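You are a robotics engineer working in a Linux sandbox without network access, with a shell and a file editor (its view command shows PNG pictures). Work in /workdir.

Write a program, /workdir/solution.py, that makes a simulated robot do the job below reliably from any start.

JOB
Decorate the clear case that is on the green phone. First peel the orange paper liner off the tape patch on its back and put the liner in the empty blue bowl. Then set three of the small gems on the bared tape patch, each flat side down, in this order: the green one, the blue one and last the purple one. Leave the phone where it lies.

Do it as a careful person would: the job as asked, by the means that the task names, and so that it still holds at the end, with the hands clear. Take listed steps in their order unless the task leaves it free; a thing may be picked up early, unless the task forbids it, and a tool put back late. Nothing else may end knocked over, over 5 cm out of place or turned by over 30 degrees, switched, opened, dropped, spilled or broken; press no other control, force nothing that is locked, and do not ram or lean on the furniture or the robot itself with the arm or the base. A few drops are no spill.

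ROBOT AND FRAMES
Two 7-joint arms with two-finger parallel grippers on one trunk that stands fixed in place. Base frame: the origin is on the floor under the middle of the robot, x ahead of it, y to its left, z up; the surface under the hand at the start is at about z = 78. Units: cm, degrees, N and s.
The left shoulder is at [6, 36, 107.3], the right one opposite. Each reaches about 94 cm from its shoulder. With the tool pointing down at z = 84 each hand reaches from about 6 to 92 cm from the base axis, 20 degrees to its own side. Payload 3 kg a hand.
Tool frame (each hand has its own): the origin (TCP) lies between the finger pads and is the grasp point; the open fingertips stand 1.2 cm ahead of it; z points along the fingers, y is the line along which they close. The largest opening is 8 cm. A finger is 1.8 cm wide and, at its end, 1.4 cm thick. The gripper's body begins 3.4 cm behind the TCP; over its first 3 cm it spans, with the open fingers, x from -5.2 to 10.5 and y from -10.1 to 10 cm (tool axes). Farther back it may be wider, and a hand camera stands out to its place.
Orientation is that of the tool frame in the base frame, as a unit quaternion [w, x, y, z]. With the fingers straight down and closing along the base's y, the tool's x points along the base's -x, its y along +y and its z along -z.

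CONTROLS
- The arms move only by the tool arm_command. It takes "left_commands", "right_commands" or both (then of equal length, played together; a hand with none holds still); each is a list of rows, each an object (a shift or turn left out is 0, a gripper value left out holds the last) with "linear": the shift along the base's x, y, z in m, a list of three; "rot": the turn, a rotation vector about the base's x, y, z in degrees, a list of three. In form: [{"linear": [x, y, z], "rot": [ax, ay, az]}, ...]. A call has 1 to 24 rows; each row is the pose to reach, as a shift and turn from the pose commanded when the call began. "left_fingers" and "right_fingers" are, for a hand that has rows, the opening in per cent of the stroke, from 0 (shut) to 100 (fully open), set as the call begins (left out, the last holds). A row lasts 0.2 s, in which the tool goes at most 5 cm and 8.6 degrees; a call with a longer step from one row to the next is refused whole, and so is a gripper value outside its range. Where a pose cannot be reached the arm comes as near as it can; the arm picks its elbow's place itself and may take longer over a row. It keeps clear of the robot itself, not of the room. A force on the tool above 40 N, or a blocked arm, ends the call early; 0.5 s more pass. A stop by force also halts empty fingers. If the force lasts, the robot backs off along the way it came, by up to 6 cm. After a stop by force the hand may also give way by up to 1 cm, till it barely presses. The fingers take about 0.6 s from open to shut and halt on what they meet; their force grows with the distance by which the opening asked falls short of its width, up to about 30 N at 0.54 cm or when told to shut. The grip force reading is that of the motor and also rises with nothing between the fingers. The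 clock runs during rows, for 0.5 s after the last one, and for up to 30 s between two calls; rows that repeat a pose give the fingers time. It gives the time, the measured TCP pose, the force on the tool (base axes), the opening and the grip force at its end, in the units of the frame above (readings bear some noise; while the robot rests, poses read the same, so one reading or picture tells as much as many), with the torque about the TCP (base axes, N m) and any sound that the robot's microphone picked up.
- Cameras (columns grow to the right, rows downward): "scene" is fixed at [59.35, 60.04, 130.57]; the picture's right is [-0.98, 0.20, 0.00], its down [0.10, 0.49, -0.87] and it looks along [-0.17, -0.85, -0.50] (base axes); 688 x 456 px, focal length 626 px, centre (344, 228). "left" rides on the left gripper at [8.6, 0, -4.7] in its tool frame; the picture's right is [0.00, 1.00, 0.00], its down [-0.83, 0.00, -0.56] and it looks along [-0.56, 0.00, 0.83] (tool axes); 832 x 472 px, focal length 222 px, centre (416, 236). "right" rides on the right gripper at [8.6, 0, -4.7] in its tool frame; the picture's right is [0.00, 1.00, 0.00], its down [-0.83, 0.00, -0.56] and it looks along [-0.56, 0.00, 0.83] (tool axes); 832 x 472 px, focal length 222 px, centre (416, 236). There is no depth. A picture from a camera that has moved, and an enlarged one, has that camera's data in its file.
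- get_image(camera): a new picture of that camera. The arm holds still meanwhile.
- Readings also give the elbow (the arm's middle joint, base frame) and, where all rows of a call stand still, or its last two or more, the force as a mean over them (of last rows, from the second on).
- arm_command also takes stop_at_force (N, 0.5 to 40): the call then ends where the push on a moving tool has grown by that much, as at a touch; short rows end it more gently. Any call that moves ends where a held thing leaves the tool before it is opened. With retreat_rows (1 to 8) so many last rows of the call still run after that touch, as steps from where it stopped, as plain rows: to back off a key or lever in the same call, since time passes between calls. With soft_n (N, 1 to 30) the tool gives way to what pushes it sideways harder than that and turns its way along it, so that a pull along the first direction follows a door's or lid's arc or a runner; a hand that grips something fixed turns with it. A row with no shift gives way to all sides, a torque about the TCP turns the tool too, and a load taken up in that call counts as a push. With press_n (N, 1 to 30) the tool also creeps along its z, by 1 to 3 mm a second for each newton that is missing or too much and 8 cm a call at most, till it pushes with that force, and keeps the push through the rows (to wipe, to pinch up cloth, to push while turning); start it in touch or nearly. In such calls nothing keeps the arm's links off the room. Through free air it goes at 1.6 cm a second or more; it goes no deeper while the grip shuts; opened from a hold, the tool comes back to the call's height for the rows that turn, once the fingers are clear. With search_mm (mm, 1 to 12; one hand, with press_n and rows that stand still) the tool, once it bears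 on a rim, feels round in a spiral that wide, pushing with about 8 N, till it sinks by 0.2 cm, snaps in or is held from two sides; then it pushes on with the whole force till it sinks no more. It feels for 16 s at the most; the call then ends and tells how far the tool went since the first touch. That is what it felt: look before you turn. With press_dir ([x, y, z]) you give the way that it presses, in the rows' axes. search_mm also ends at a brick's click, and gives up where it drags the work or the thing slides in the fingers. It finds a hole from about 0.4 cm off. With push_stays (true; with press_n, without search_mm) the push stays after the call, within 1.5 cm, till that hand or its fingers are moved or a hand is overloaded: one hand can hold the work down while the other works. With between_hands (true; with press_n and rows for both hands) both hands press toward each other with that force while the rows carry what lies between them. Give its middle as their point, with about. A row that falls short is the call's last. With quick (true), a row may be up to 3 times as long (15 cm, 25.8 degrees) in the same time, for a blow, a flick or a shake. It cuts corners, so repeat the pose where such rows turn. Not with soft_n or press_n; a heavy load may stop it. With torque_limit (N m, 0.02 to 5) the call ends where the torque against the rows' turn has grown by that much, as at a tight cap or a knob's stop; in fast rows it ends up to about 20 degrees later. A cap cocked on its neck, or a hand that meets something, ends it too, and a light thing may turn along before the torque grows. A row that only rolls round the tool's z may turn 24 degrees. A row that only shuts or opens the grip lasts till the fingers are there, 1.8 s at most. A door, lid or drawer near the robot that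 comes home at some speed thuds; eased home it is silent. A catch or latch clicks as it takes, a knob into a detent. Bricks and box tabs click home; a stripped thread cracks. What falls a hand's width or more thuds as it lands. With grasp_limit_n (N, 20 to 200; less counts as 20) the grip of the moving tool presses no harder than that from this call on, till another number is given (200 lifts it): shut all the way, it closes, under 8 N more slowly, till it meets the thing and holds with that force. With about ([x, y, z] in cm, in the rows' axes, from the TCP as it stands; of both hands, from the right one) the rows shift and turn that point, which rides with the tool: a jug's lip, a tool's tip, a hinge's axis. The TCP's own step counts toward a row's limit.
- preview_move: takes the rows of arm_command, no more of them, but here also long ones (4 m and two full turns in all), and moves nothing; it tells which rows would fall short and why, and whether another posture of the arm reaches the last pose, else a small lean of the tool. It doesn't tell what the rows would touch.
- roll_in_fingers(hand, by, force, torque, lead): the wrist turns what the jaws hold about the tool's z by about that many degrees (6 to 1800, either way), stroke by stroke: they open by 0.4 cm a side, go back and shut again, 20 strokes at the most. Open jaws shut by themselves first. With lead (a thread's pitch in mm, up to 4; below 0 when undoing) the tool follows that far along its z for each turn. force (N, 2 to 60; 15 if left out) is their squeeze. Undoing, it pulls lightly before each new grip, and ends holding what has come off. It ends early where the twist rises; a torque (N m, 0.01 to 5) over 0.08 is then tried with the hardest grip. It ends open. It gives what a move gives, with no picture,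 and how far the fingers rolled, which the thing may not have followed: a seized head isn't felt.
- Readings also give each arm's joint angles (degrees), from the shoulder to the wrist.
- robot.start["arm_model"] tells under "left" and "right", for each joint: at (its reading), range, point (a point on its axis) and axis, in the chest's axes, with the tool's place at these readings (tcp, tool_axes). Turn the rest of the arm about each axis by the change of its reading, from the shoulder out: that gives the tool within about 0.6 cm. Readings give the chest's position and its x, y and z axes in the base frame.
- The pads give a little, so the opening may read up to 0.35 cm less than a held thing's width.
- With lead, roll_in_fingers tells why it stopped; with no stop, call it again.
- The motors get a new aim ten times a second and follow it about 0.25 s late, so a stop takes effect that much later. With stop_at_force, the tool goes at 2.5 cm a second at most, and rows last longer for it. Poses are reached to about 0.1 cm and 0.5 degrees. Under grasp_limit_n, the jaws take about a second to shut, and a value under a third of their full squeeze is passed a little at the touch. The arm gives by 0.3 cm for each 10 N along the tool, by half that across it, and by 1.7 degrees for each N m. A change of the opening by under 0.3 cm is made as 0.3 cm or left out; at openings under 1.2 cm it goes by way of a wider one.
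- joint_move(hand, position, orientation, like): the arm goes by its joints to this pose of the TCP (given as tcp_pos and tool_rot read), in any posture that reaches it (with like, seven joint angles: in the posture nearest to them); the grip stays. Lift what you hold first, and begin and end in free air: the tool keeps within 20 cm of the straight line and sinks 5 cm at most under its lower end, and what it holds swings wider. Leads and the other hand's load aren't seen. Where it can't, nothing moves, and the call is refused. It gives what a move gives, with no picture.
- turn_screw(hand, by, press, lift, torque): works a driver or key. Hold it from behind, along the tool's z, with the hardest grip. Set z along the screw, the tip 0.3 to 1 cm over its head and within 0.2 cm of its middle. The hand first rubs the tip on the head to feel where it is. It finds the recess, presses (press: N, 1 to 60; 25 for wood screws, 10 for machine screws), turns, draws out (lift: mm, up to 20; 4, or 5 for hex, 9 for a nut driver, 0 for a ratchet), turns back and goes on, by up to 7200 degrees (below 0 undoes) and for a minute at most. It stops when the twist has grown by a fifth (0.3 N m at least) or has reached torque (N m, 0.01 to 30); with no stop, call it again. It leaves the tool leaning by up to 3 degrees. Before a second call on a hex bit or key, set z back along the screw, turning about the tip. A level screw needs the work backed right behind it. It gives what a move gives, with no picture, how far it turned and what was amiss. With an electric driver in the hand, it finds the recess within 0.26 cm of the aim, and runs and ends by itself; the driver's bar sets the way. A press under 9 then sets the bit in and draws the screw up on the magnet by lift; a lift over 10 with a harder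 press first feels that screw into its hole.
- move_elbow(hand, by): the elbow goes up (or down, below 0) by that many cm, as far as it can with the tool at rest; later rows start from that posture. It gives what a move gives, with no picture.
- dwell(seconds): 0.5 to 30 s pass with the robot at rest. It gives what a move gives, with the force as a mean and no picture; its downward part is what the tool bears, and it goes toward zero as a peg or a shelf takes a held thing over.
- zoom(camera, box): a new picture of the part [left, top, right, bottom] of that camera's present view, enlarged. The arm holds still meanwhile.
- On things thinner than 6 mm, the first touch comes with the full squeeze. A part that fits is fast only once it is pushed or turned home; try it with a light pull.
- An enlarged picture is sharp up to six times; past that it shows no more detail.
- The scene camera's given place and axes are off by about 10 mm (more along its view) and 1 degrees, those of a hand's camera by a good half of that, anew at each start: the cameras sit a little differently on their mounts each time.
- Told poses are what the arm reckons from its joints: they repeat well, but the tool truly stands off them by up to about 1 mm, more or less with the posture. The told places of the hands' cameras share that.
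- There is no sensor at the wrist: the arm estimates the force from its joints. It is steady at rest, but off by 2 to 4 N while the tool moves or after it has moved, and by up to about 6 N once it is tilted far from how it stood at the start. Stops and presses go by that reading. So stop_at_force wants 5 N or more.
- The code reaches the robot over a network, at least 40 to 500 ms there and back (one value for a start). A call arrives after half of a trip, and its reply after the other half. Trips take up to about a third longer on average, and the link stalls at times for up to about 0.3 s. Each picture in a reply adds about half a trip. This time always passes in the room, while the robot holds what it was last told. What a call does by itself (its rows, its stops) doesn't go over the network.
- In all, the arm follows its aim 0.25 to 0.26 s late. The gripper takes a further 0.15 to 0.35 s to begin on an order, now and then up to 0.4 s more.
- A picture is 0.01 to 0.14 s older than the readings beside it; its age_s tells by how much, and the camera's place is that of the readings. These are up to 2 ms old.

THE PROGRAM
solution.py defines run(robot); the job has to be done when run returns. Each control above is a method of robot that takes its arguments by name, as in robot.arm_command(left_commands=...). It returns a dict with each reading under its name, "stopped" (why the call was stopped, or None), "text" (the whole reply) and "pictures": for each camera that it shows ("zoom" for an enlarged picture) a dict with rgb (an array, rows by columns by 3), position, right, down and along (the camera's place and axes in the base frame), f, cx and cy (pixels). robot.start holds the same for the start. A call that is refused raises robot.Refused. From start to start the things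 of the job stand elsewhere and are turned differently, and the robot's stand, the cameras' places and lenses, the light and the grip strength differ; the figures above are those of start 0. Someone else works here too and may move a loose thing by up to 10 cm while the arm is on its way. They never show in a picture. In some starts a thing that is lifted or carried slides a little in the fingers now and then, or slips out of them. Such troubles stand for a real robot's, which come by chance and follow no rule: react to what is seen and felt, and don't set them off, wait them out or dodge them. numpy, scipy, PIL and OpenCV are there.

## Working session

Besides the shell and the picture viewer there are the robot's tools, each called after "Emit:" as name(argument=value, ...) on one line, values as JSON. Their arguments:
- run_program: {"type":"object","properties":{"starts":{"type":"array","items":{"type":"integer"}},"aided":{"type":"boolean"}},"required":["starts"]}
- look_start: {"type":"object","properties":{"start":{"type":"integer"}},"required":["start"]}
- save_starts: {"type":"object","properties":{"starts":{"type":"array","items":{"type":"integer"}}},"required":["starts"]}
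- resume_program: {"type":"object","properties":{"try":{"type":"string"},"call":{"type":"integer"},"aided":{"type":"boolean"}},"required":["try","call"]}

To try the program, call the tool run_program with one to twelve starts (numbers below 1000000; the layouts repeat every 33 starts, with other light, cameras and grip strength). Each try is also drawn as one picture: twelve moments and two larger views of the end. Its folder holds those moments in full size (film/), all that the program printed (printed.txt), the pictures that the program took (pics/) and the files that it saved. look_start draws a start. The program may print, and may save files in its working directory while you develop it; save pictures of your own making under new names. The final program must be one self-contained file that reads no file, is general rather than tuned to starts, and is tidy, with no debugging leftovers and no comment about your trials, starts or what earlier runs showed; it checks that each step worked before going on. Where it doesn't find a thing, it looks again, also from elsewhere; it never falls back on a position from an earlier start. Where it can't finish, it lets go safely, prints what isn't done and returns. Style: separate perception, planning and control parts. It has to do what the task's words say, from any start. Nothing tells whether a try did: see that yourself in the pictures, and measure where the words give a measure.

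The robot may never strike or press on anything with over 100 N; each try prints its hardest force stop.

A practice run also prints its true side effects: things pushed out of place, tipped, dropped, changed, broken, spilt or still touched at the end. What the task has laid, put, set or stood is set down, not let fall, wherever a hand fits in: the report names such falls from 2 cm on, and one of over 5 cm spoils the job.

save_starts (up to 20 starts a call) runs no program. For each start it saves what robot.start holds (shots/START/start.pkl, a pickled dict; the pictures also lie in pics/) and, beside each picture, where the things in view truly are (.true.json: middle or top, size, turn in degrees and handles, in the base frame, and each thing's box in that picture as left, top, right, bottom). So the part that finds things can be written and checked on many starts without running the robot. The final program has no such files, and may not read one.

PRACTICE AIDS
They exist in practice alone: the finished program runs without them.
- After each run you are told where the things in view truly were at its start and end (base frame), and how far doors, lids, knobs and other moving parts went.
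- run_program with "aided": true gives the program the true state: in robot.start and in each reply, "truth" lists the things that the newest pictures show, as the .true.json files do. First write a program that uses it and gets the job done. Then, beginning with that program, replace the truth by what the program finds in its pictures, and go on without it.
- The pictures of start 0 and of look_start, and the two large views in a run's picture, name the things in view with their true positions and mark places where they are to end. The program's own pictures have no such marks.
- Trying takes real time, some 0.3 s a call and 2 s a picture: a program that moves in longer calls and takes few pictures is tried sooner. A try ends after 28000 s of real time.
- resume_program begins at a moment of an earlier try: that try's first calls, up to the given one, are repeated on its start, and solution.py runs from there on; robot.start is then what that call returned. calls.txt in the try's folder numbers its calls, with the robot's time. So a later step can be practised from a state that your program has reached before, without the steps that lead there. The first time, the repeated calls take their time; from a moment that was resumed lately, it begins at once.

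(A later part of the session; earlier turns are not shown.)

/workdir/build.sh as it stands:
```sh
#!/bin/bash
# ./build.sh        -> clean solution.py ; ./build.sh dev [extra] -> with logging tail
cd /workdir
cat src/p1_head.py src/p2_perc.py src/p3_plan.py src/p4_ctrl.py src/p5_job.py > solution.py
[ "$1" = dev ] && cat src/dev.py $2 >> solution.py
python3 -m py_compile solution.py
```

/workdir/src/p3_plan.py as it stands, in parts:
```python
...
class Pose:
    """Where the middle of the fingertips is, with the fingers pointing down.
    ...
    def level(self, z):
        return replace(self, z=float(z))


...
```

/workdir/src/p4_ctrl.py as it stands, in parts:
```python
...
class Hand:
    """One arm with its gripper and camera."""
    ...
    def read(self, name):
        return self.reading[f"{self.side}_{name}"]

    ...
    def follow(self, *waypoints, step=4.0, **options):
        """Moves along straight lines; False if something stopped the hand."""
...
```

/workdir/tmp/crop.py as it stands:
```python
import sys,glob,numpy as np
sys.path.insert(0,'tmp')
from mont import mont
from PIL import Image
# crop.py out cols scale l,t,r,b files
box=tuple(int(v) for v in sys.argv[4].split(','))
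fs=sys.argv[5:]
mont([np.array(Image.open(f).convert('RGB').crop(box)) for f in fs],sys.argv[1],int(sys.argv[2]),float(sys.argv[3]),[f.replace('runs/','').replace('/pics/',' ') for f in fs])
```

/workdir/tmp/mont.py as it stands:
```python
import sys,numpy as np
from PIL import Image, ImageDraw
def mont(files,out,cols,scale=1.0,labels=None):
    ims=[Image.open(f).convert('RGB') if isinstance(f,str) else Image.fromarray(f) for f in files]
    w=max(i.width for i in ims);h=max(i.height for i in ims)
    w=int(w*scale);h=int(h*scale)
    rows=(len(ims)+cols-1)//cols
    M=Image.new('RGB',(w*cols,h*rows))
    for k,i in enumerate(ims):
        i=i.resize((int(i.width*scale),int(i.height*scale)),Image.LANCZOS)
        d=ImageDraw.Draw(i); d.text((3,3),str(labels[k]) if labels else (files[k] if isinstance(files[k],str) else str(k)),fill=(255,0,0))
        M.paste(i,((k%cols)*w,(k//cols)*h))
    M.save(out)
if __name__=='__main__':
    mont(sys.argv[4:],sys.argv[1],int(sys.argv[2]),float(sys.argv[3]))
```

```bash
cd /workdir && grep "^SET" runs/033_start23/log.txt | tail -1;  grep -E "^(SET|GEM)" runs/033_start19/log.txt; sed -n "/> set_gem \['blue/,\$p" runs/033_start19/log.txt | cut -c1-150 | sed -n '1,70p'
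```

```text
SET True {'green': [55.5, 5.0], 'blue': [58.2, 5.2], 'purple': [61.0, 5.3]} [([55.5, 5.1, 79.3], 0), ([58.2, 5.2, 79.3], 0), ([61.0, 5.3, 79.3], 0)]
GEM green [72.38 -9.62] err fwd/side -0.03 -0.01 tilt 0
GEM green [72.34 -9.59] err fwd/side -0.06 0.03 tilt 0
SET True {'green': [61.4, -0.3]} [([61.4, -0.3, 79.3], 0)]
GEM blue [31.36  2.22] err fwd/side -0.08 -0.01 tilt 0
GEM blue [31.34  2.22] err fwd/side -0.09 0.05 tilt 0
SET True {'green': [61.4, -0.2], 'blue': [64.4, -0.1]} [([61.5, -0.2, 79.3], 0), ([64.4, -0.1, 79.3], 0)]
GEM purple [33.71 -1.21] err fwd/side 0.02 0.01 tilt 0
GEM purple [33.71 -1.24] err fwd/side 0.04 -0.02 tilt 0
SET True {'green': [61.6, -0.3], 'blue': [64.6, -0.1], 'purple': [67.4, -0.1]} [([61.6, -0.2, 79.3], 0), ([64.5, -0.1, 79.3], 0), ([67.2, 0.1, 79.3], 180)]
> set_gem ['blue']
  212.6 r n11 op2.70  -> 31.48,2.23,90.96 y56 l0.2 gap 2.69 gf 0.0 F [-0.9, -2.3, -0.9]  
> sight_gem ['right', 'blue']
GEM blue [31.36  2.22] err fwd/side -0.08 -0.01 tilt 0
  215.4 r n7   -> 31.29,2.22,84.50 y86 l-0.1 gap 2.69 gf 0.1 F [-1.9, -0.4, -0.1]  
> sight_gem ['right', 'blue']
GEM blue [31.34  2.22] err fwd/side -0.09 0.05 tilt 0
> take_gem ['right', 'blue', Pose(x=31.33955977844584, y=2.2177651195807973, z=78.0, yaw=86.43716139568019, lean=0.0)]
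  216.9 r n2   -> 31.45,2.22,80.06 y87 l-0.0 gap 2.69 gf 0.0 F [-0.5, 1.0, 0.2]  
  218.2 r n3  {'stop_at_force': 8} -> 31.32,2.25,78.91 y87 l0.1 gap 2.69 gf 0.0 F [-1.4, -0.9, 0.1]  
  223.2 r n24  {'stop_at_force': 5} -> 31.38,2.24,77.98 y86 l0.0 gap 2.69 gf 0.4 F [1.4, -0.2, 1.1] ight hand): the force on the tool changed by as mu
  224.7 r n4  {'press_n': 4} -> 31.39,2.24,77.98 y86 l0.0 gap 2.69 gf 0.4 F [1.3, -0.9, 3.6]  
  226.2 r n4 op2.35  -> 31.34,2.26,77.97 y86 l0.0 gap 2.41 gf 1.2 F [-2.9, -1.5, 5.3]  
  227.6 r n4 op2.00  -> 31.28,2.13,77.95 y86 l0.0 gap 2.01 gf 0.1 F [-1.4, -0.7, 3.7]  
  229.1 r n4 op1.65  -> 31.30,2.17,77.95 y86 l0.0 gap 1.62 gf 0.1 F [-0.7, -0.4, 3.2]  
  230.7 r n4 op2.05  -> 31.30,2.17,77.95 y86 l0.0 gap 2.01 gf 0.0 F [-0.6, -0.3, 3.3]  
  232.8 r n7   -> 31.37,2.20,78.52 y86 l0.0 gap 2.01 gf 0.0 F [-2.0, -0.1, -1.2]  
  233.9 r n2   -> 31.37,2.27,78.62 y86 l0.0 gap 2.01 gf 0.0 F [-1.0, -1.6, -1.0]  
  235.3 r n4 op2.07  -> 31.36,2.28,78.62 y86 l0.0 gap 2.01 gf 0.0 F [-1.2, -1.8, -0.9]  
  237.0 r n4 op1.42  -> 31.36,2.28,78.62 y87 l0.0 gap 1.41 gf 0.0 F [-1.4, 0.0, -0.1]  
  238.6 r n4 op1.55  -> 31.37,2.28,78.62 y87 l0.0 gap 1.41 gf 0.0 F [-1.4, 0.0, -0.2]  
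  239.9 r n3   -> 31.36,2.20,78.37 y86 l0.0 gap 1.41 gf 0.0 F [1.5, -0.8, 0.4]  
  244.0 r n17   -> 31.37,2.27,77.97 y86 l0.2 gap 1.46 gf 2.9 F [-1.1, -1.5, 6.4]  
  245.1 r n2   -> 31.37,2.27,77.96 y86 l0.0 gap 1.46 gf 2.2 F [-0.9, -1.7, 6.8]  
  247.5 r n9   -> 31.28,2.15,80.13 y86 l0.0 gap 1.48 gf 2.8 F [0.4, 0.5, 0.3]  
> check_load ['right', 'blue']
> carry_gem ['right', 'blue', 0.0]
  251.5 r n16   -> 61.29,-0.20,80.46 y3 l-0.2 gap 1.48 gf 2.8 F [-1.0, 1.0, 1.6]  
> check_load ['right', 'blue']
END (array([6.521e+01, 1.000e-02]), 2.8) was [ 6.543e+01 -4.000e-02] 2.8 [([65.5, 0.0, 78.5], -87.0)]
  252.8 r n2   -> 64.20,-0.13,80.37 y3 l0.2 gap 1.48 gf 2.7 F [-1.4, 0.3, -0.6]  
> check_load ['right', 'blue']
  253.7 r n1  {'stop_at_force': 8} -> 64.21,-0.09,79.91 y3 l-0.2 gap 1.48 gf 3.3 F [-1.1, -2.3, 0.9]  
  259.2 r n24  {'stop_at_force': 5} -> 64.21,-0.13,78.95 y3 l-0.1 gap 1.48 gf 3.3 F [-1.0, -0.7, 4.5]  
  260.3 r n13  {'stop_at_force': 5} -> 64.23,-0.10,78.96 y3 l-0.2 gap 1.48 gf 2.5 F [-1.6, 1.6, -1.6] ght hand): the force on the tool changed by as m
  261.8 r n4  {'press_n': 4} -> 64.28,-0.04,78.96 y3 l0.2 gap 1.48 gf 3.6 F [-1.9, 0.9, 4.0]  
  264.1 r n4 op2.05  -> 64.28,-0.05,78.97 y3 l0.2 gap 2.07 gf 0.0 F [-0.8, 2.0, -0.1]  
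  266.8 r n10   -> 64.24,-0.07,79.73 y3 l0.2 gap 2.07 gf 0.0 F [-0.3, -1.0, 0.2]  
> gem_is_set ['right', 'blue']
> view_phone ['right', 0]
  269.3 r n9   -> 63.92,-0.17,92.02 y32 l-0.3 gap 2.07 gf 0.1 F [0.7, -1.0, -0.7]  
PHONE [65.6, 0.1, 78.5] -87.0 seen [6.55e+01 2.00e-02] 2.1 15.2 7.6 off -1.28
SET True {'green': [61.4, -0.2], 'blue': [64.4, -0.1]} [([61.5, -0.2, 79.3], 0), ([64.4, -0.1, 79.3], 0)]
> set_gem ['purple']
  273.9 r n17   -> 43.92,-47.95,117.98 y30 l-0.1 gap 2.07 gf 0.0 F [0.0, 2.3, -0.8]  
  277.9 l n17 op2.70  -> 33.58,-1.39,90.91 y-54 l0.1 gap 2.65 gf 0.0 F [-0.7, -0.8, -1.3]  
> sight_gem ['left', 'purple']
GEM purple [33.71 -1.21] err fwd/side 0.02 0.01 tilt 0
  280.0 l n3   -> 33.73,-1.18,84.51 y-53 l-0.1 gap 2.65 gf 0.1 F [0.7, -2.8, -0.5]  
> sight_gem ['left', 'purple']
GEM purple [33.71 -1.24] err fwd/side 0.04 -0.02 tilt 0
> take_gem ['left', 'purple', Pose(x=33.70557899714705, y=-1.240787768630971, z=78.0, yaw=-53.32110818471629, lean=0.0)]
  281.6 l n2   -> 33.63,-1.26,80.07 y-53 l-0.1 gap 2.65 gf 0.0 F [-0.7, -1.3, -1.2]  
  282.9 l n3  {'stop_at_force': 8} -> 33.79,-1.18,78.88 y-53 l0.2 gap 2.65 gf 0.1 F [0.1, -1.4, -2.6]  
  287.9 l n24  {'stop_at_force': 5} -> 33.75,-1.21,77.97 y-53 l0.2 gap 2.65 gf 0.1 F [0.8, -1.3, -0.8] eft hand): the force on the tool changed by as 
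  289.3 l n4  {'press_n': 4} -> 33.74,-1.22,77.97 y-53 l0.1 gap 2.65 gf 0.1 F [-0.3, 0.2, 4.5]  
  290.8 l n4 op2.35  -> 33.74,-1.23,77.97 y-53 l0.1 gap 2.35 gf 0.1 F [-0.3, -1.0, 1.8]  
  292.3 l n4 op2.00  -> 33.73,-1.23,77.96 y-53 l0.0 gap 1.96 gf 0.4 F [-0.7, -0.9, 2.0]  
  293.8 l n4 op1.65  -> 33.72,-1.24,77.96 y-53 l0.0 gap 1.67 gf 0.1 F [-0.3, -0.8, 1.9]  
  295.2 l n4 op2.05  -> 33.72,-1.23,77.96 y-53 l0.0 gap 2.06 gf 0.1 F [0.1, -0.7, 1.7]  
  297.3 l n7   -> 33.76,-1.20,78.49 y-53 l0.0 gap 2.06 gf 0.1 F [-1.3, -2.0, -1.5]  
  298.4 l n2   -> 33.74,-1.29,78.60 y-53 l0.0 gap 2.06 gf 0.0 F [-1.6, -2.4, -2.6]  
  299.9 l n4 op2.07  -> 33.74,-1.29,78.60 y-53 l0.0 gap 2.06 gf 0.1 F [-1.7, -2.3, -2.5]  
  301.7 l n4 op1.42  -> 33.67,-1.28,78.59 y-53 l0.0 gap 1.46 gf 0.0 F [-1.0, -2.1, -2.9]  
  303.2 l n4 op1.55  -> 33.67,-1.28,78.59 y-53 l0.0 gap 1.46 gf 0.1 F [-1.0, -2.0, -2.8]  
  304.5 l n3   -> 33.71,-1.26,78.43 y-53 l0.0 gap 1.46 gf 0.1 F [-1.2, -1.1, -2.5]  
  308.8 l n18   -> 33.74,-1.20,77.99 y-54 l0.0 gap 1.5 gf 0.9 F [-2.3, 0.1, 7.8]  
  309.9 l n2   -> 33.74,-1.20,77.99 y-54 l0.0 gap 1.5 gf 1.2 F [-2.2, 0.0, 7.7]  
  312.4 l n9   -> 33.66,-1.22,80.13 y-53 l0.0 gap 1.48 gf 0.5 F [-0.6, -0.6, -2.3]  
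> check_load ['left', 'purple']
```

```bash
cd /workdir && sed -n "/> set_gem \['purple/,\$p" runs/033_start19/log.txt | cut -c1-150 | sed -n '25,70p'; ls runs/033_start19/pics/*left.png | tail -9 | tr '\n' ' ' | sed 's#runs/033_start19/pics/##g'; python3 tmp/crop.py tmp/m.png 3 2.2 316,150,516,340 $(ls runs/033_start19/pics/*left.png | tail -6)
```

```text
  309.9 l n2   -> 33.74,-1.20,77.99 y-54 l0.0 gap 1.5 gf 1.2 F [-2.2, 0.0, 7.7]  
  312.4 l n9   -> 33.66,-1.22,80.13 y-53 l0.0 gap 1.48 gf 0.5 F [-0.6, -0.6, -2.3]  
> check_load ['left', 'purple']
SHOWS True 0.69 [[33.6, -1.2, 80.5]]
> carry_gem ['left', 'purple', 0.0]
  316.2 l n14   -> 61.36,-0.22,80.39 y2 l0.0 gap 1.48 gf 1.0 F [-1.1, -0.8, 0.0]  
> check_load ['left', 'purple']
SHOWS True 0.72 [[61.5, -0.2, 79.3], [64.4, -0.1, 79.3], [61.3, -0.2, 80.7]]
END None was [6.55e+01 2.00e-02] 2.1 [([65.6, 0.1, 78.5], -87.0)]
> view_phone ['left']
  319.2 l n9   -> 64.03,-0.01,92.02 y-32 l0.1 gap 1.48 gf 1.3 F [-2.5, -0.2, -0.9]  
PHONE [65.6, 0.1, 78.5] -87.0 seen [6.558e+01 5.000e-02] 2.7 15.2 7.7 off -1.28
  321.8 l n7   -> 67.30,0.12,80.40 y3 l-0.1 gap 1.48 gf 0.9 F [0.6, -1.4, -1.9]  
> check_load ['left', 'purple']
SHOWS True 0.7 [[61.5, -0.2, 79.3], [64.4, -0.1, 79.3], [67.2, 0.1, 80.7]]
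  323.1 l n2  {'stop_at_force': 8} -> 67.27,0.13,79.91 y3 l0.0 gap 1.48 gf 1.5 F [0.2, -0.8, -0.6]  
  328.8 l n24  {'stop_at_force': 5} -> 67.27,0.14,79.02 y3 l-0.1 gap 1.5 gf 1.1 F [-1.0, -2.2, -0.8] eft hand): the force on the tool changed by as mu
  330.2 l n4  {'press_n': 4} -> 67.28,0.13,79.01 y3 l-0.1 gap 1.5 gf 1.4 F [-3.6, -0.6, 4.5]  
  332.4 l n4 op2.05  -> 67.28,0.13,79.03 y3 l-0.1 gap 2.07 gf 0.1 F [-1.8, -1.4, -1.7]  
  335.1 l n10   -> 67.27,0.13,79.71 y3 l-0.1 gap 2.09 gf 0.1 F [-0.1, -1.7, -1.0]  
> gem_is_set ['left', 'purple']
> view_phone ['left', 0]
  337.6 l n9   -> 64.16,-0.05,92.00 y-32 l0.4 gap 2.09 gf 0.0 F [0.9, 0.0, -1.5]  
PHONE [65.7, 0.1, 78.5] -87.0 seen [6.567e+01 3.000e-02] 2.9 15.3 7.7 off -1.28
SET True {'green': [61.6, -0.3], 'blue': [64.6, -0.1], 'purple': [67.4, -0.1]} [([61.6, -0.2, 79.3], 0), ([64.5, -0.1, 79.3], 0), ([67.2, 0.1, 79.3], 
  341.9 l n16   -> 43.89,48.09,118.02 y-30 l-0.3 gap 2.09 gf 0.2 F [0.8, -1.4, -0.8]  
  343.1 r n2   -> 44.06,-47.98,117.99 y30 l-0.2 gap 2.07 gf 0.1 F [-0.9, 0.4, -0.7]  
106_left.png 186_left.png 189_left.png 209_left.png 212_left.png 213_left.png 215_left.png 217_left.png 225_left.png 
```

View /workdir/tmp/m.png

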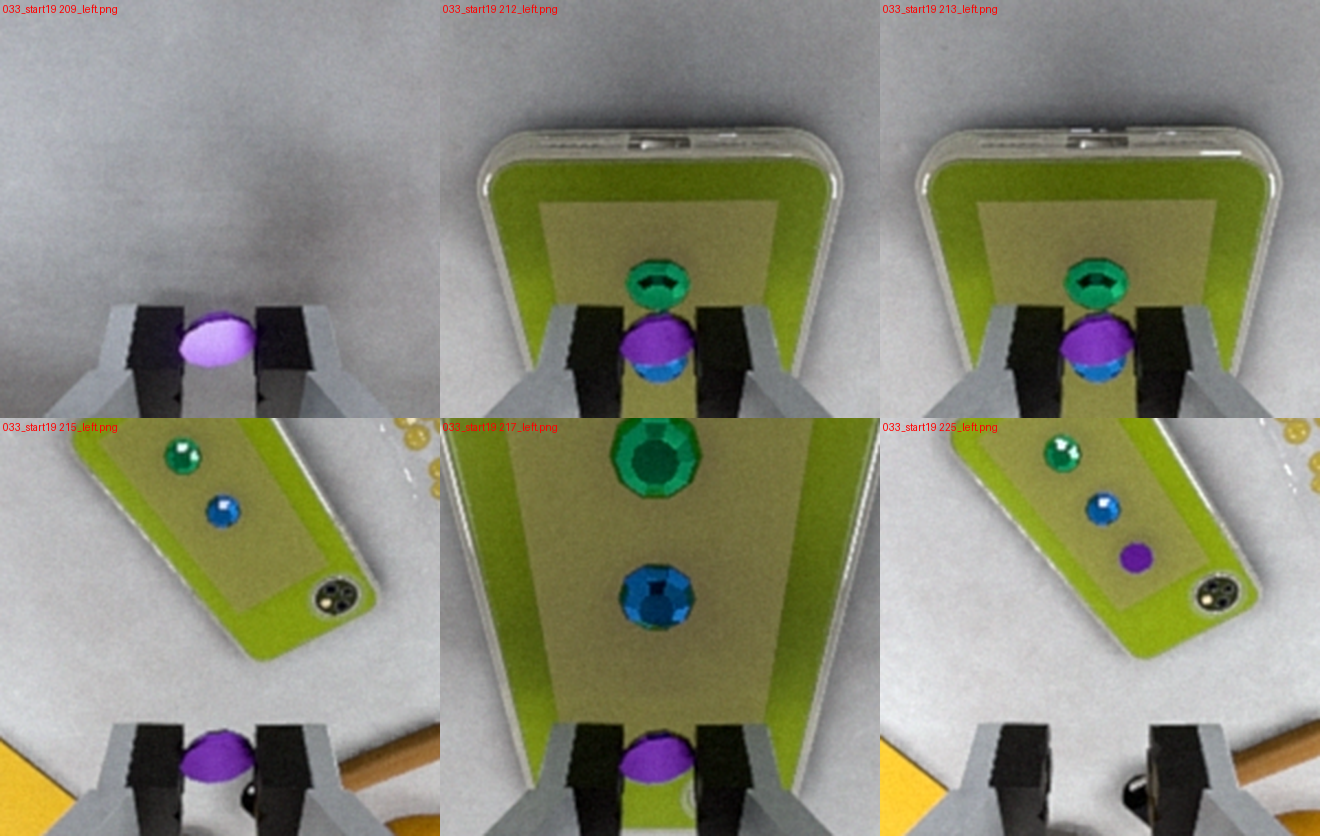

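```bash
cd /workdir && sed -n '160,180p' runs/033_start19/calls.txt | cut -c1-120; cat > tmp/e_look.py <<'E'


def run(robot):
    r = robot.get_image(camera="left")
    print(r["clock"], r["left_finger_gap"], r["left_tcp_pos"], [(t["centre"], t["tilt"], t["yaw"]) for t in r["truth"] if t["name"] == "flat-back gem"])
    robot.zoom(camera="left", box=[356, 250, 476, 340])
E
./build.sh dev tmp/e_look.py
```

```text
160 282.9 s arm_command
161 287.9 s arm_command
162 289.3 s arm_command
163 290.8 s arm_command
164 292.3 s arm_command
165 293.8 s arm_command
166 295.2 s arm_command
167 297.3 s arm_command
168 298.4 s arm_command
169 299.9 s arm_command
170 301.7 s arm_command
171 303.2 s arm_command
172 304.5 s arm_command
173 308.8 s arm_command
174 309.9 s arm_command
175 312.4 s arm_command
176 312.5 s get_image
177 316.2 s arm_command
178 316.3 s get_image
179 316.6 s get_image
180 319.2 s arm_command
```

Emit:
resume_program(try="runs/033_start19", call=172, aided=true)

```text
start 19: the program crashed; ended at 305 s after 1 calls; force stops 0; side effects: none; picture: runs/034_start19/film.png
truly, at the start (base frame, cm): orange tape liner middle [63.6, -0.1, 79.0], its own corners [[58.1, 2.1, 79.0], [58.5, -3.0, 79.0], [69.0, -2.2, 79.0], [68.6, 2.9, 79.0]], 100% lying open; soaking bowl middle [38.7, -33.4, 81.0], turned -158.0 degrees; flat-back gem middle [72.4, -9.6, 78.2], turned -122.0 degrees; taped case back top [63.7, 0.0, 79.0], turned -86.0 degrees; flat-back gem middle [31.4, 2.3, 78.2], turned -25.0 degrees; flat-back gem middle [33.7, -1.2, 78.2], turned -99.0 degrees; water bead pouch middle [64.7, 11.4, 78.6]; denim phone case middle [67.0, -33.5, 78.9], turned -89.0 degrees; bead bowl middle [69.0, 36.0, 80.8], turned -90.0 degrees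; clear phone case middle [64.9, 0.1, 78.5], turned -86.0 degrees; phone middle [64.9, 0.1, 78.5], turned -86.0 degrees; yellow backdrop board middle [66.5, -38.5, 78.2], turned -91.0 degrees; denim pocket middle [62.2, -46.1, 78.6], its own corners [[58.0, -42.6, 78.5], [57.3, -48.6, 78.5], [62.2, -49.8, 78.8], [63.1, -42.6, 78.7]], 77% lying open; spoon middle [55.5, 36.0, 78.9], turned -82.0 degrees; charging pad middle [88.0, 23.5, 78.4], turned -90.0 degrees; rubber hand roller middle [85.1, -2.1, 78.8], turned -86.0 degrees
truly, at the end (base frame, cm): orange tape liner middle [38.1, -34.0, 80.2], its own corners [[36.1, -29.8, 80.2], [34.6, -31.0, 80.8], [39.5, -38.8, 81.3], [43.1, -35.3, 80.2]], 77% lying open; soaking bowl middle [38.7, -33.4, 81.0], turned -158.0 degrees; flat-back gem middle [61.5, -0.2, 79.3], turned -142.0 degrees; taped case back top [64.4, 0.0, 79.0], turned -87.0 degrees; flat-back gem middle [64.4, -0.1, 79.3], turned -106.0 degrees; flat-back gem middle [33.7, -1.2, 78.2], turned -99.0 degrees; clear phone case middle [65.6, 0.1, 78.5], turned -87.0 degrees; phone middle [65.6, 0.1, 78.5], turned -87.0 degrees; water bead pouch middle [64.7, 11.4, 78.6]; loaded glue stick middle [64.8, -66.4, 90.7], slid to 0.0 (shut 0.0, open 4.6); spoon middle [55.5, 36.0, 78.9], turned -82.0 degrees; glue gun plug middle [55.0, -79.2, 93.4], turned 180.0 degrees; denim pocket middle [62.2, -46.1, 78.6], its own corners [[58.0, -42.6, 78.5], [57.3, -48.6, 78.5], [62.2, -49.8, 78.8], [63.1, -42.6, 78.7]], 77% lying open
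truly, parts that move: rubber roll turns from 0 (shut) to 360 (open) degrees: 0 at the start, 0 to 0 on the way, 0 at the end; loaded glue stick slides from 0 (shut) to 46 (open) mm: 0 at the start, 0 to 0 on the way, 0 at the end; glue gun switch slides from 0 (shut) to 8 (open) mm: -0 at the start, -0 to -0 on the way, -0 at the end; glue gun trigger slides from 0 (shut) to 11 (open) mm: -0 at the start, -0 to -0 on the way, -0 at the end
Traceback (most recent call last):
  File "solution.py", line 1096, in run
    print(r["clock"], r["left_finger_gap"], r["left_tcp_pos"], [(t["centre"], t["tilt"], t["yaw"]) for t in r["truth"] if t["name"] == "flat-back gem"])
          ~^^^^^^^^^
KeyError: 'clock'
```

Emit:
resume_program(try="runs/033_start19", call=174, aided=true)

```text
start 19: the program crashed; ended at 310 s after 1 calls; force stops 0; side effects: gem tipped; gem is still touched; picture: runs/035_start19/film.png
truly, at the start (base frame, cm): orange tape liner middle [63.6, -0.1, 79.0], its own corners [[58.1, 2.1, 79.0], [58.5, -3.0, 79.0], [69.0, -2.2, 79.0], [68.6, 2.9, 79.0]], 100% lying open; soaking bowl middle [38.7, -33.4, 81.0], turned -158.0 degrees; flat-back gem middle [72.4, -9.6, 78.2], turned -122.0 degrees; taped case back top [63.7, 0.0, 79.0], turned -86.0 degrees; flat-back gem middle [31.4, 2.3, 78.2], turned -25.0 degrees; flat-back gem middle [33.7, -1.2, 78.2], turned -99.0 degrees; water bead pouch middle [64.7, 11.4, 78.6]; denim phone case middle [67.0, -33.5, 78.9], turned -89.0 degrees; bead bowl middle [69.0, 36.0, 80.8], turned -90.0 degrees; clear phone case middle [64.9, 0.1, 78.5], turned -86.0 degrees; phone middle [64.9, 0.1, 78.5], turned -86.0 degrees; yellow backdrop board middle [66.5, -38.5, 78.2],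 turned -91.0 degrees; denim pocket middle [62.2, -46.1, 78.6], its own corners [[58.0, -42.6, 78.5], [57.3, -48.6, 78.5], [62.2, -49.8, 78.8], [63.1, -42.6, 78.7]], 77% lying open; spoon middle [55.5, 36.0, 78.9], turned -82.0 degrees; charging pad middle [88.0, 23.5, 78.4], turned -90.0 degrees; rubber hand roller middle [85.1, -2.1, 78.8], turned -86.0 degrees
truly, at the end (base frame, cm): orange tape liner middle [38.1, -34.0, 80.2], its own corners [[36.1, -29.8, 80.2], [34.6, -31.0, 80.8], [39.5, -38.8, 81.3], [43.1, -35.3, 80.2]], 77% lying open; soaking bowl middle [38.7, -33.4, 81.0], turned -158.0 degrees; flat-back gem middle [61.5, -0.2, 79.3], turned -142.0 degrees; taped case back top [64.4, 0.0, 79.0], turned -87.0 degrees; flat-back gem middle [64.4, -0.1, 79.3], turned -106.0 degrees; flat-back gem middle [33.6, -1.1, 78.4], turned -17.0 degrees; clear phone case middle [65.6, 0.1, 78.5], turned -87.0 degrees; phone middle [65.6, 0.1, 78.5], turned -87.0 degrees; water bead pouch middle [64.7, 11.4, 78.6]; loaded glue stick middle [64.8, -66.4, 90.7], slid to 0.0 (shut 0.0, open 4.6); spoon middle [55.5, 36.0, 78.9], turned -82.0 degrees; glue gun plug middle [55.0, -79.2, 93.4], turned 180.0 degrees; denim pocket middle [62.2, -46.1, 78.6], its own corners [[58.0, -42.6, 78.5], [57.3, -48.6, 78.5], [62.2, -49.8, 78.8], [63.1, -42.6, 78.7]], 77% lying open
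truly, parts that move: loaded glue stick slides from 0 (shut) to 46 (open) mm: 0 at the start, 0 to 0 on the way, 0 at the end
Traceback (most recent call last):
  File "solution.py", line 1096, in run
    print(r["clock"], r["left_finger_gap"], r["left_tcp_pos"], [(t["centre"], t["tilt"], t["yaw"]) for t in r["truth"] if t["name"] == "flat-back gem"])
          ~^^^^^^^^^
KeyError: 'clock'
```

```bash
cd /workdir
cat > tmp/e_look.py <<'E'


def run(robot):
    h = Hand(robot, "left"); h.yaw_hint = -53; h.asked_opening = 1.55
    def show():
        r = robot.zoom(camera="left", box=[356, 245, 476, 325])
        p = h.pose
        print(f"{p.x:.2f} {p.y:.2f} {p.z:.2f}", h.read("finger_gap"), h.read("grasp_force"), h.read("wrist_force"), [(t["centre"], t["tilt"], t["yaw"]) for t in r["truth"] if t["name"] == "flat-back gem"])
    show()
    c = Pose(33.7056, -1.2408, 77.97, -53.32)
    for z in (78.27, 78.19, 78.11, 78.03, 77.95, 77.85, 77.72):
        h.follow(c.level(z), step=0.04); show()
E
./build.sh dev tmp/e_look.py
```

```text
(no output)
```

Emit:
resume_program(try="runs/033_start19", call=172, aided=true)

```text
start 19: the program ran to its end; ended at 318 s after 15 calls; force stops 0; side effects: gem is still touched; picture: runs/036_start19/film.png
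truly, at the start (base frame, cm): orange tape liner middle [63.6, -0.1, 79.0], its own corners [[58.1, 2.1, 79.0], [58.5, -3.0, 79.0], [69.0, -2.2, 79.0], [68.6, 2.9, 79.0]], 100% lying open; soaking bowl middle [38.7, -33.4, 81.0], turned -158.0 degrees; flat-back gem middle [72.4, -9.6, 78.2], turned -122.0 degrees; taped case back top [63.7, 0.0, 79.0], turned -86.0 degrees; flat-back gem middle [31.4, 2.3, 78.2], turned -25.0 degrees; flat-back gem middle [33.7, -1.2, 78.2], turned -99.0 degrees; water bead pouch middle [64.7, 11.4, 78.6]; denim phone case middle [67.0, -33.5, 78.9], turned -89.0 degrees; bead bowl middle [69.0, 36.0, 80.8], turned -90.0 degrees; clear phone case middle [64.9, 0.1, 78.5], turned -86.0 degrees; phone middle [64.9, 0.1, 78.5], turned -86.0 degrees; yellow backdrop board middle [66.5, -38.5, 78.2], turned -91.0 degrees; denim pocket middle [62.2, -46.1, 78.6], its own corners [[58.0, -42.6, 78.5], [57.3, -48.6, 78.5], [62.2, -49.8, 78.8], [63.1, -42.6, 78.7]], 77% lying open; spoon middle [55.5, 36.0, 78.9], turned -82.0 degrees; charging pad middle [88.0, 23.5, 78.4], turned -90.0 degrees; rubber hand roller middle [85.1, -2.1, 78.8], turned -86.0 degrees
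truly, at the end (base frame, cm): orange tape liner middle [38.1, -34.0, 80.2], its own corners [[36.1, -29.8, 80.2], [34.6, -31.0, 80.8], [39.5, -38.8, 81.3], [43.1, -35.3, 80.2]], 77% lying open; soaking bowl middle [38.7, -33.4, 81.0], turned -158.0 degrees; flat-back gem middle [61.5, -0.2, 79.3], turned -142.0 degrees; taped case back top [64.4, 0.0, 79.0], turned -87.0 degrees; flat-back gem middle [64.4, -0.1, 79.3], turned -106.0 degrees; flat-back gem middle [33.7, -1.2, 78.3], turned -98.0 degrees; clear phone case middle [65.6, 0.1, 78.5], turned -87.0 degrees; phone middle [65.6, 0.1, 78.5], turned -87.0 degrees; water bead pouch middle [64.7, 11.4, 78.6]; loaded glue stick middle [64.8, -66.4, 90.7], slid to 0.0 (shut 0.0, open 4.6); spoon middle [55.5, 36.0, 78.9], turned -82.0 degrees; glue gun plug middle [55.0, -79.2, 93.4], turned 180.0 degrees; denim pocket middle [62.2, -46.1, 78.6], its own corners [[58.0, -42.6, 78.5], [57.3, -48.6, 78.5], [62.2, -49.8, 78.8], [63.1, -42.6, 78.7]], 77% lying open
truly, parts that move: loaded glue stick slides from 0 (shut) to 46 (open) mm: 0 at the start, 0 to 0 on the way, 0 at the end
33.72 -1.27 78.43 1.46 0.0 [-1.2, -1.1, -2.5] [([61.5, -0.2, 79.3], 0, -142.0), ([64.4, -0.1, 79.3], 0, -106.0), ([33.7, -1.2, 78.2], 0, -99.0)]
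33.74 -1.18 78.23 1.46 0.1 [-0.4, -0.8, -1.0] [([61.5, -0.2, 79.3], 0, -142.0), ([64.4, -0.1, 79.3], 0, -106.0), ([33.8, -1.2, 78.2], 0, -99.0)]
33.72 -1.25 78.25 1.46 0.1 [-0.7, -2.4, -2.0] [([61.5, -0.2, 79.3], 0, -142.0), ([64.4, -0.1, 79.3], 0, -106.0), ([33.7, -1.2, 78.2], 0, -99.0)]
33.74 -1.30 78.09 1.46 0.5 [-0.9, -1.9, -0.3] [([61.5, -0.2, 79.3], 0, -142.0), ([64.4, -0.1, 79.3], 0, -106.0), ([33.7, -1.2, 78.2], 0, -98.0)]
33.63 -1.19 78.06 1.48 0.6 [-0.6, -3.1, 0.3] [([61.5, -0.2, 79.3], 0, -142.0), ([64.4, -0.1, 79.3], 0, -106.0), ([33.6, -1.1, 78.2], 0, -98.0)]
33.71 -1.19 78.04 1.48 1.2 [-0.9, -3.2, 0.5] [([61.5, -0.2, 79.3], 0, -142.0), ([64.4, -0.1, 79.3], 0, -106.0), ([33.7, -1.1, 78.2], 0, -98.0)]
33.72 -1.25 77.98 1.51 2.3 [-3.3, -0.6, 6.8] [([61.5, -0.2, 79.3], 0, -142.0), ([64.4, -0.1, 79.3], 0, -106.0), ([33.7, -1.2, 78.3], 0, -98.0)]
33.72 -1.25 77.98 1.51 2.3 [-4.2, 0.6, 12.0] [([61.5, -0.2, 79.3], 0, -142.0), ([64.4, -0.1, 79.3], 0, -106.0), ([33.7, -1.2, 78.3], 0, -98.0)]
```

```bash
cd /workdir && ls runs/036_start19/pics/*.png | head -20; python3 tmp/mont.py tmp/m.png 4 0.45 $(ls runs/036_start19/pics/*zoom*.png)
```

```text
runs/036_start19/pics/208_zoom.png
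runs/036_start19/pics/210_zoom.png
runs/036_start19/pics/212_zoom.png
runs/036_start19/pics/214_zoom.png
runs/036_start19/pics/216_zoom.png
runs/036_start19/pics/218_zoom.png
runs/036_start19/pics/220_zoom.png
runs/036_start19/pics/222_zoom.png
```

View /workdir/tmp/m.png

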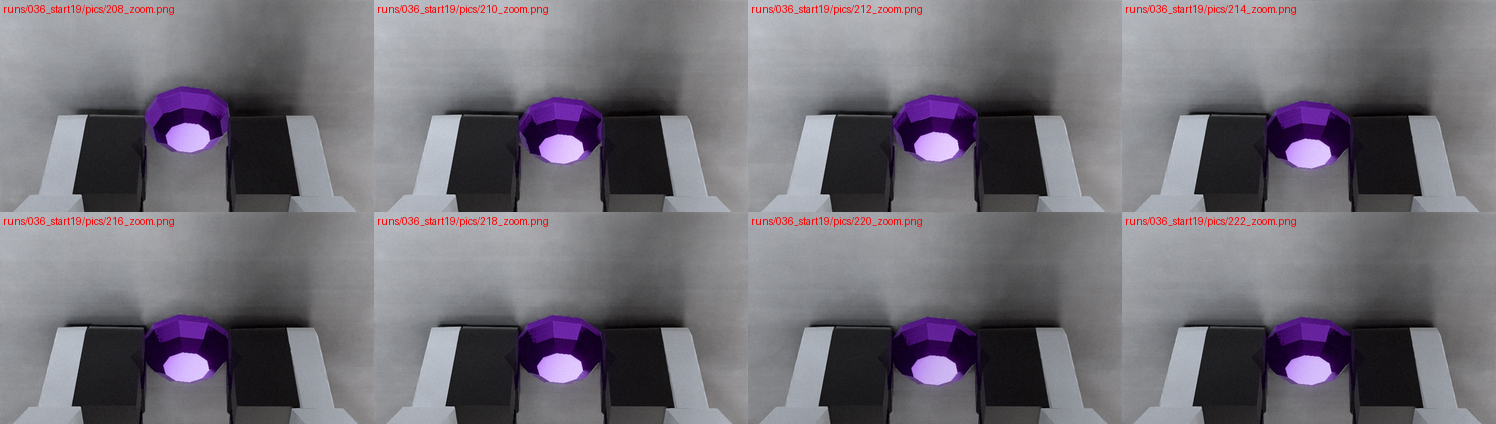

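```bash
cd /workdir && ls -d runs/019* runs/020* runs/021* | tr '\n' ' '; for d in runs/020_start*; do echo == $d; cut -c1-130 $d/printed.txt | head -24; break; done; sed -n '/^def run/,$p' $(ls -d runs/020_start* | head -1)/solution.py | head -50
```

```text
runs/019_start0 runs/019_start2 runs/019_start5 runs/020_start0 runs/020_start2 runs/020_start5 runs/021_start0 runs/021_start2 runs/021_start5 == runs/020_start0
def run(robot):
    b=Bot(robot)
    G=[np.array(t['centre']) for t in thing(robot.start['truth'],'flat-back gem') if 40<t['centre'][0]<72 and t['centre'][1]<15]
    g=min(G,key=lambda p:p[1]).copy(); g[2]=78
    rng=np.random.default_rng(int(abs(g[0]*100+g[1]*7)))
    H='right';k=0
    out=open('log.txt','w')
    b.move('left',[55,35,100])
    b.move(H,g+[0,0,12],pose(0),fingers=32)
    res=[]
    for a in (22.4,22.4,22.4,22.4,22.4,30,30,30,30,30):
        b.move(H,b.cmd[H][0],hold=3,fingers=a); b.move(H,b.cmd[H][0],hold=3,fingers=18.4); res.append((b.last[H+'_finger_gap'],b.last[H+'_grasp_force']))
    print('AIR',res,file=out)
    b.move(H,b.cmd[H][0],hold=3,fingers=32)
    t=gemtruth(b,H,g); g[:2]=t['centre'][:2]
    b.move(H,g+[0,0,4])
    t=gemtruth(b,H,g); g[:2]=t['centre'][:2]
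    home=g.copy()
    for it in range(16):
        seq,par=[('wedge',(17.5,5)),('ladder',0),('wedge',(17.5,9)),('wedge',(16.5,7))][it%4]
        off=np.r_[rng.uniform(-.15,.15,2),0]; yaw=rng.uniform(-25,25)
        b.move(H,g+off+[0,0,1.7],pose(yaw))
        b.move(H,g+off+[0,0,0.5],step=0.05,stop_at_force=5)
        b.move(H,b.cmd[H][0],hold=3,press_n=3)
        p0=b.pos(H); z0=p0[2]
        log=[]
        def note(f):
            l=b.last; log.append(f"{f}:{l[H+'_tcp_pos'][2]-z0:.2f}/{l[H+'_finger_gap']}/{l[H+'_grasp_force']}/F{l[H+'_wrist_force'][2]}"+('!' if l['stopped'] else ''))
            return l[H+'_grasp_force']
        def st(f,quiet=False):
            b.move(H,b.cmd[H][0],hold=3,fingers=f)
            if not quiet: return note(f)
        st(28,1);st(24.2,1);st(20.2)
        if seq=='ladder':
            for w in (19.4,18.9,18.4,17.9):
                st(w+4,1)
                if st(w)>1.3: break
        else:
            st(24.2,1)
            b.move(H,p0+[0,0,0.55],step=0.3); st(par[0]+4,1); st(par[0])
            b.move(H,p0+[0,0,-0.03*par[1]+0.05],step=0.04,hold=2); note('dn')
        b.move(H,p0+[0,0,2.5],step=0.3); note('up')
        b.move(H,p0+[-6,0,4],step=3); b.move(H,p0+[0,0,2.5],step=3);b.r.dwell(seconds=8); l=b.last
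        t=gemtruth(b,H,g)
        ok=t and t['centre'][2]>79
        print('OK ' if ok else 'BAD',seq,par,off[:2].round(2),' '.join(log),'late',l[H+'_finger_gap'],l[H+'_grasp_force'],t and t['tilt'],file=out,flush=True)
        if ok:
            q=np.r_[home[:2],p0[2]]
            b.move(H,q+[0,0,0.4],step=0.5)
            b.move(H,q+[0,0,-0.5],step=0.05,stop_at_force=5)
```

```bash
cd /workdir && cat runs/020_start*/log.txt | grep -E "ladder|BAD" | cut -c1-190 | head -20; cat runs/019_start*/log.txt 2>/dev/null | cut -c1-170 | head -20; ls -l --time-style=full-iso runs/033_start*/log.txt runs/033_start18/solution.py | awk '{print $7,$9}'
```

```text
BAD ladder 0 [-0.07  0.08] 20.2:0.00/1.6/0.1/F2.0 19.4:0.00/1.6/0.1/F1.8 18.9:0.00/1.52/0.3/F2.1 18.4:0.00/1.52/0.2/F1.8 17.9:0.19/1.29/5.7/F4.3 up:2.52/1.41/0.1/F0.2 late 1.41 0.0 0
BAD wedge (17.5, 9) [-0.02  0.14] 20.2:0.00/1.6/0.1/F1.3 17.5:0.49/1.41/0.0/F-0.6 dn:0.01/1.41/13.1/F6.7 up:2.44/1.37/0.1/F-1.0 late 1.37 0.1 0
BAD wedge (16.5, 7) [-0.03  0.1 ] 20.2:0.00/1.6/0.0/F1.2 16.5:0.50/1.29/0.1/F-0.7 dn:0.13/1.29/30.0/F6.1 up:0.51/1.22/0.5/F8.1! late 1.29 0.1 0
BAD wedge (17.5, 5) [-0.09  0.04] 20.2:0.00/1.6/0.2/F4.3 17.5:0.47/1.41/0.1/F0.3 dn:0.10/1.33/8.5/F7.5 up:2.37/1.37/0.1/F0.5 late 1.37 0.0 0
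OK  ladder 0 [-0.03 -0.02] 20.2:0.00/1.67/0.7/F3.9 19.4:0.00/1.6/0.4/F4.1 18.9:0.00/1.56/2.3/F4.1 up:2.39/1.52/2.5/F-0.9 late 1.52 2.1 0
BAD wedge (16.5, 7) [0.13 0.05] 20.2:0.00/1.6/0.0/F1.6 16.5:0.54/1.29/0.2/F-0.3 dn:0.11/1.25/30.1/F6.7 up:2.47/1.29/0.0/F-0.7 late 1.29 0.1 0
BAD wedge (17.5, 5) [-0.14  0.12] 20.2:0.01/1.6/0.0/F2.0 17.5:0.50/1.41/0.0/F0.3 dn:0.08/1.44/1.8/F5.0 up:2.42/1.37/0.0/F-0.2 late 1.37 0.0 0
OK  ladder 0 [ 0.13 -0.04] 20.2:-0.01/1.67/0.9/F3.2 19.4:-0.02/1.6/0.3/F3.5 18.9:-0.02/1.52/1.1/F3.6 18.4:-0.02/1.48/2.3/F3.2 up:2.34/1.48/2.2/F-0.8 late 1.52 2.4 0
BAD wedge (16.5, 7) [-0.05 -0.14] 20.2:0.00/1.63/0.0/F5.3 16.5:0.63/1.33/0.0/F-0.6 dn:0.25/1.22/7.3/F8.8 up:2.52/1.25/0.0/F-0.5 late 1.25 0.1 0
BAD wedge (17.5, 5) [0.13 0.09] 20.2:0.00/1.67/0.7/F3.1 17.5:0.40/1.37/0.0/F-0.7 dn:0.22/1.22/22.5/F9.1 up:2.39/1.44/0.0/F-0.9 late 1.44 0.0 0
OK  ladder 0 [ 0.   -0.05] 20.2:0.00/1.6/0.1/F3.3 19.4:-0.02/1.6/1.0/F3.2 18.9:-0.02/1.56/1.5/F3.5 up:2.36/1.56/0.7/F-1.2 late 1.56 0.8 0
BAD wedge (16.5, 7) [-0.13 -0.03] 20.2:0.00/1.63/0.1/F1.9 16.5:0.49/1.33/0.1/F0.3 dn:0.08/1.29/29.6/F6.9 up:2.42/1.29/0.0/F-0.9 late 1.29 0.0 0
OK  ladder 0 [-0.03 -0.02] 20.2:0.00/1.6/0.1/F3.4 19.4:0.00/1.54/1.3/F3.9 18.9:0.00/1.55/1.1/F4.0 18.4:0.00/1.52/2.5/F3.9 up:2.44/1.51/2.1/F-1.5 late 1.51 1.8 0
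BAD wedge (16.5, 7) [-0.02 -0.05] 20.2:0.00/1.6/0.0/F3.2 16.5:0.45/1.3/0.1/F-2.4 dn:0.08/1.28/39.7/F6.6 up:2.43/1.34/0.0/F-1.9 late 1.34 0.1 0
OK  ladder 0 [ 0.01 -0.06] 20.2:0.00/1.64/0.5/F3.5 19.4:0.01/1.55/1.2/F-1.0 18.9:0.13/1.36/4.1/F0.9 up:2.30/1.36/4.0/F-2.5 late 1.36 3.6 0
BAD wedge (16.5, 7) [0.03 0.02] 20.2:0.00/1.62/0.0/F2.8 16.5:0.43/1.32/0.0/F-0.9 dn:0.15/1.25/39.8/F6.8 up:0.50/0.0/2.9/F7.6! late 1.27 0.1 0
OK  ladder 0 [-0.01  0.1 ] 20.2:0.00/1.68/0.6/F5.0 19.4:0.00/1.56/0.2/F0.3 18.9:0.00/1.52/1.8/F0.3 up:2.38/1.52/2.1/F-1.6 late 1.52 1.7 0
BAD wedge (16.5, 7) [ 0.01 -0.05] 20.2:0.00/1.6/0.0/F2.8 16.5:0.39/1.3/0.1/F-1.5 dn:0.12/1.32/10.4/F7.5 up:2.37/1.37/0.1/F-1.7 late 1.37 0.1 0
OK  ladder 0 [-0.08  0.07] 20.2:-0.01/1.6/0.0/F2.9 19.4:-0.01/1.6/0.1/F2.8 18.9:-0.01/1.54/1.7/F2.4 up:2.39/1.54/1.3/F-2.5 late 1.54 1.5 0
BAD wedge (16.5, 7) [ 0.11 -0.05] 20.2:0.01/1.64/0.0/F1.4 16.5:0.54/1.34/0.1/F-0.3 dn:0.26/1.21/4.8/F8.8 up:2.46/1.38/0.0/F-0.6 late 1.38 0.2 0
BAD 0.15 soft [ 0.02 -0.1 ] 8.3 22.4:-0.02/1.86/0.7 18.4:-0.02/1.52/1.7 21.6:-0.02/1.79/0.0 17.6:0.26/1.22/6.7! lift 1.52 0.1 0
OK  0.35 soft [-0.07  0.08] 12.6 22.4:0.00/1.82/0.8 18.4:0.00/1.56/0.9 21.6:0.00/1.82/0.1 17.6:0.05/1.44/13.2 lift 1.37 29.9 4
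BAD 0.15 firm [-0.02  0.14] 8.3 24:0.02/1.98/0.8 20:-0.01/1.6/0.7 16:0.15/1.29/13.7 lift 1.33 0.0 0
OK  0.35 firm [-0.03  0.1 ] 10.7 24:-0.01/1.94/0.6 20:0.02/1.67/2.2 16:0.00/1.41/16.5 lift 1.41 17.1 1
BAD 0.0 soft [-0.09  0.04] 3.3 22.4:-0.01/1.82/0.3 18.4:-0.01/1.52/0.2 21.6:-0.01/1.82/0.0 17.6:0.50/1.22/3.3! lift 1.44 0.0 0
BAD 0.15 soft [-0.03 -0.02] 6.5 22.4:0.02/1.79/0.0 18.4:0.12/1.33/8.7 lift 1.48 0.0 0
OK  0.35 soft [0.13 0.02] 11.3 22.4:0.00/1.79/0.1 18.4:0.00/1.41/14.0 lift 1.41 13.1 3
BAD 0.15 firm [0.13 0.05] 7.7 24:0.00/1.98/2.0 20:0.00/1.6/0.2 16:0.47/0.23/0.1! lift 1.25 0.1 0
BAD 0.35 firm [-0.14  0.12] 8.9 24:0.00/1.94/0.7 20:0.00/1.71/1.9 16:0.04/1.37/18.2 lift 0.8 0.7 0
OK  0.0 soft [ 0.13 -0.04] 4.0 22.4:0.00/1.82/0.1 18.4:0.39/1.79/1.3! 21.6:0.03/1.75/0.0 17.6:0.04/1.37/28.0 lift 1.37 27.8 2
BAD 0.15 soft [-0.12  0.09] 6.7 22.4:0.01/1.75/0.5 18.4:0.03/1.33/27.4 lift 1.44 0.0 0
BAD 0.35 soft [-0.05 -0.14] 11.9 22.4:0.00/1.82/1.3 18.4:0.00/1.56/0.0 21.6:0.00/1.82/0.1 17.6:0.33/1.14/5.0! lift 1.44 0.0 0
BAD 0.15 firm [0.13 0.09] 6.8 24:0.00/1.98/1.5 20:0.00/1.6/0.5 16:0.15/1.25/26.0 lift 1.25 0.0 0
OK  0.35 firm [ 0.   -0.05] 12.2 24:0.00/1.94/0.7 20:0.00/1.67/1.9 16:0.02/1.41/16.7 lift 1.41 15.9 4
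BAD 0.0 soft [-0.03 -0.06] 6.1 22.4:0.00/1.79/0.0 18.4:0.00/1.52/0.7 21.6:0.00/1.82/0.1 17.6:0.49/1.03/0.3! 20.8:0.18/1.71/0.1 16.8:0.18/1.37/0.8 20:0.18/1.67/0.1 16:0.21
BAD 0.15 soft [-0.13 -0.03] 7.1 22.4:0.00/1.82/0.3 18.4:0.00/1.52/0.4 21.6:0.00/1.82/0.0 17.6:0.01/2.39/0.2 20.8:0.03/1.63/0.0 16.8:0.51/1.41/0.7! 20:0.38/1.6/0.0 16:0.38
BAD 0.35 soft [-0.02 -0.05] 11.1 22.4:0.00/1.82/1.5 18.4:0.00/1.63/3.3 lift 1.52 0.1 0
OK  0.15 firm [ 0.04 -0.01] 7.6 24:0.00/1.94/0.6 20:0.00/1.6/0.6 16:-0.03/1.41/17.3 lift 1.41 16.6 0
BAD 0.35 firm [ 0.   -0.02] 10.9 24:0.00/1.94/0.4 20:0.00/1.6/1.5 16:0.00/1.37/17.8 lift 0.8 0.1 1
BAD 0.0 soft [0.1  0.12] 3.8 22.4:0.04/1.82/0.8 18.4:0.05/1.44/0.7 21.6:0.07/1.71/0.1 17.6:0.07/1.41/0.0 20.8:0.07/1.71/0.1 16.8:0.07/1.33/0.0 20:0.07/1.63/0.0 16:0.07/1.
07:19:43.598876180 runs/033_start18/log.txt
07:12:09.712734322 runs/033_start18/solution.py
07:19:37.971336015 runs/033_start19/log.txt
07:20:24.049285932 runs/033_start20/log.txt
07:20:10.911795705 runs/033_start21/log.txt
07:19:37.959169906 runs/033_start22/log.txt
07:19:19.205531987 runs/033_start23/log.txt
07:19:12.497091243 runs/033_start24/log.txt
```

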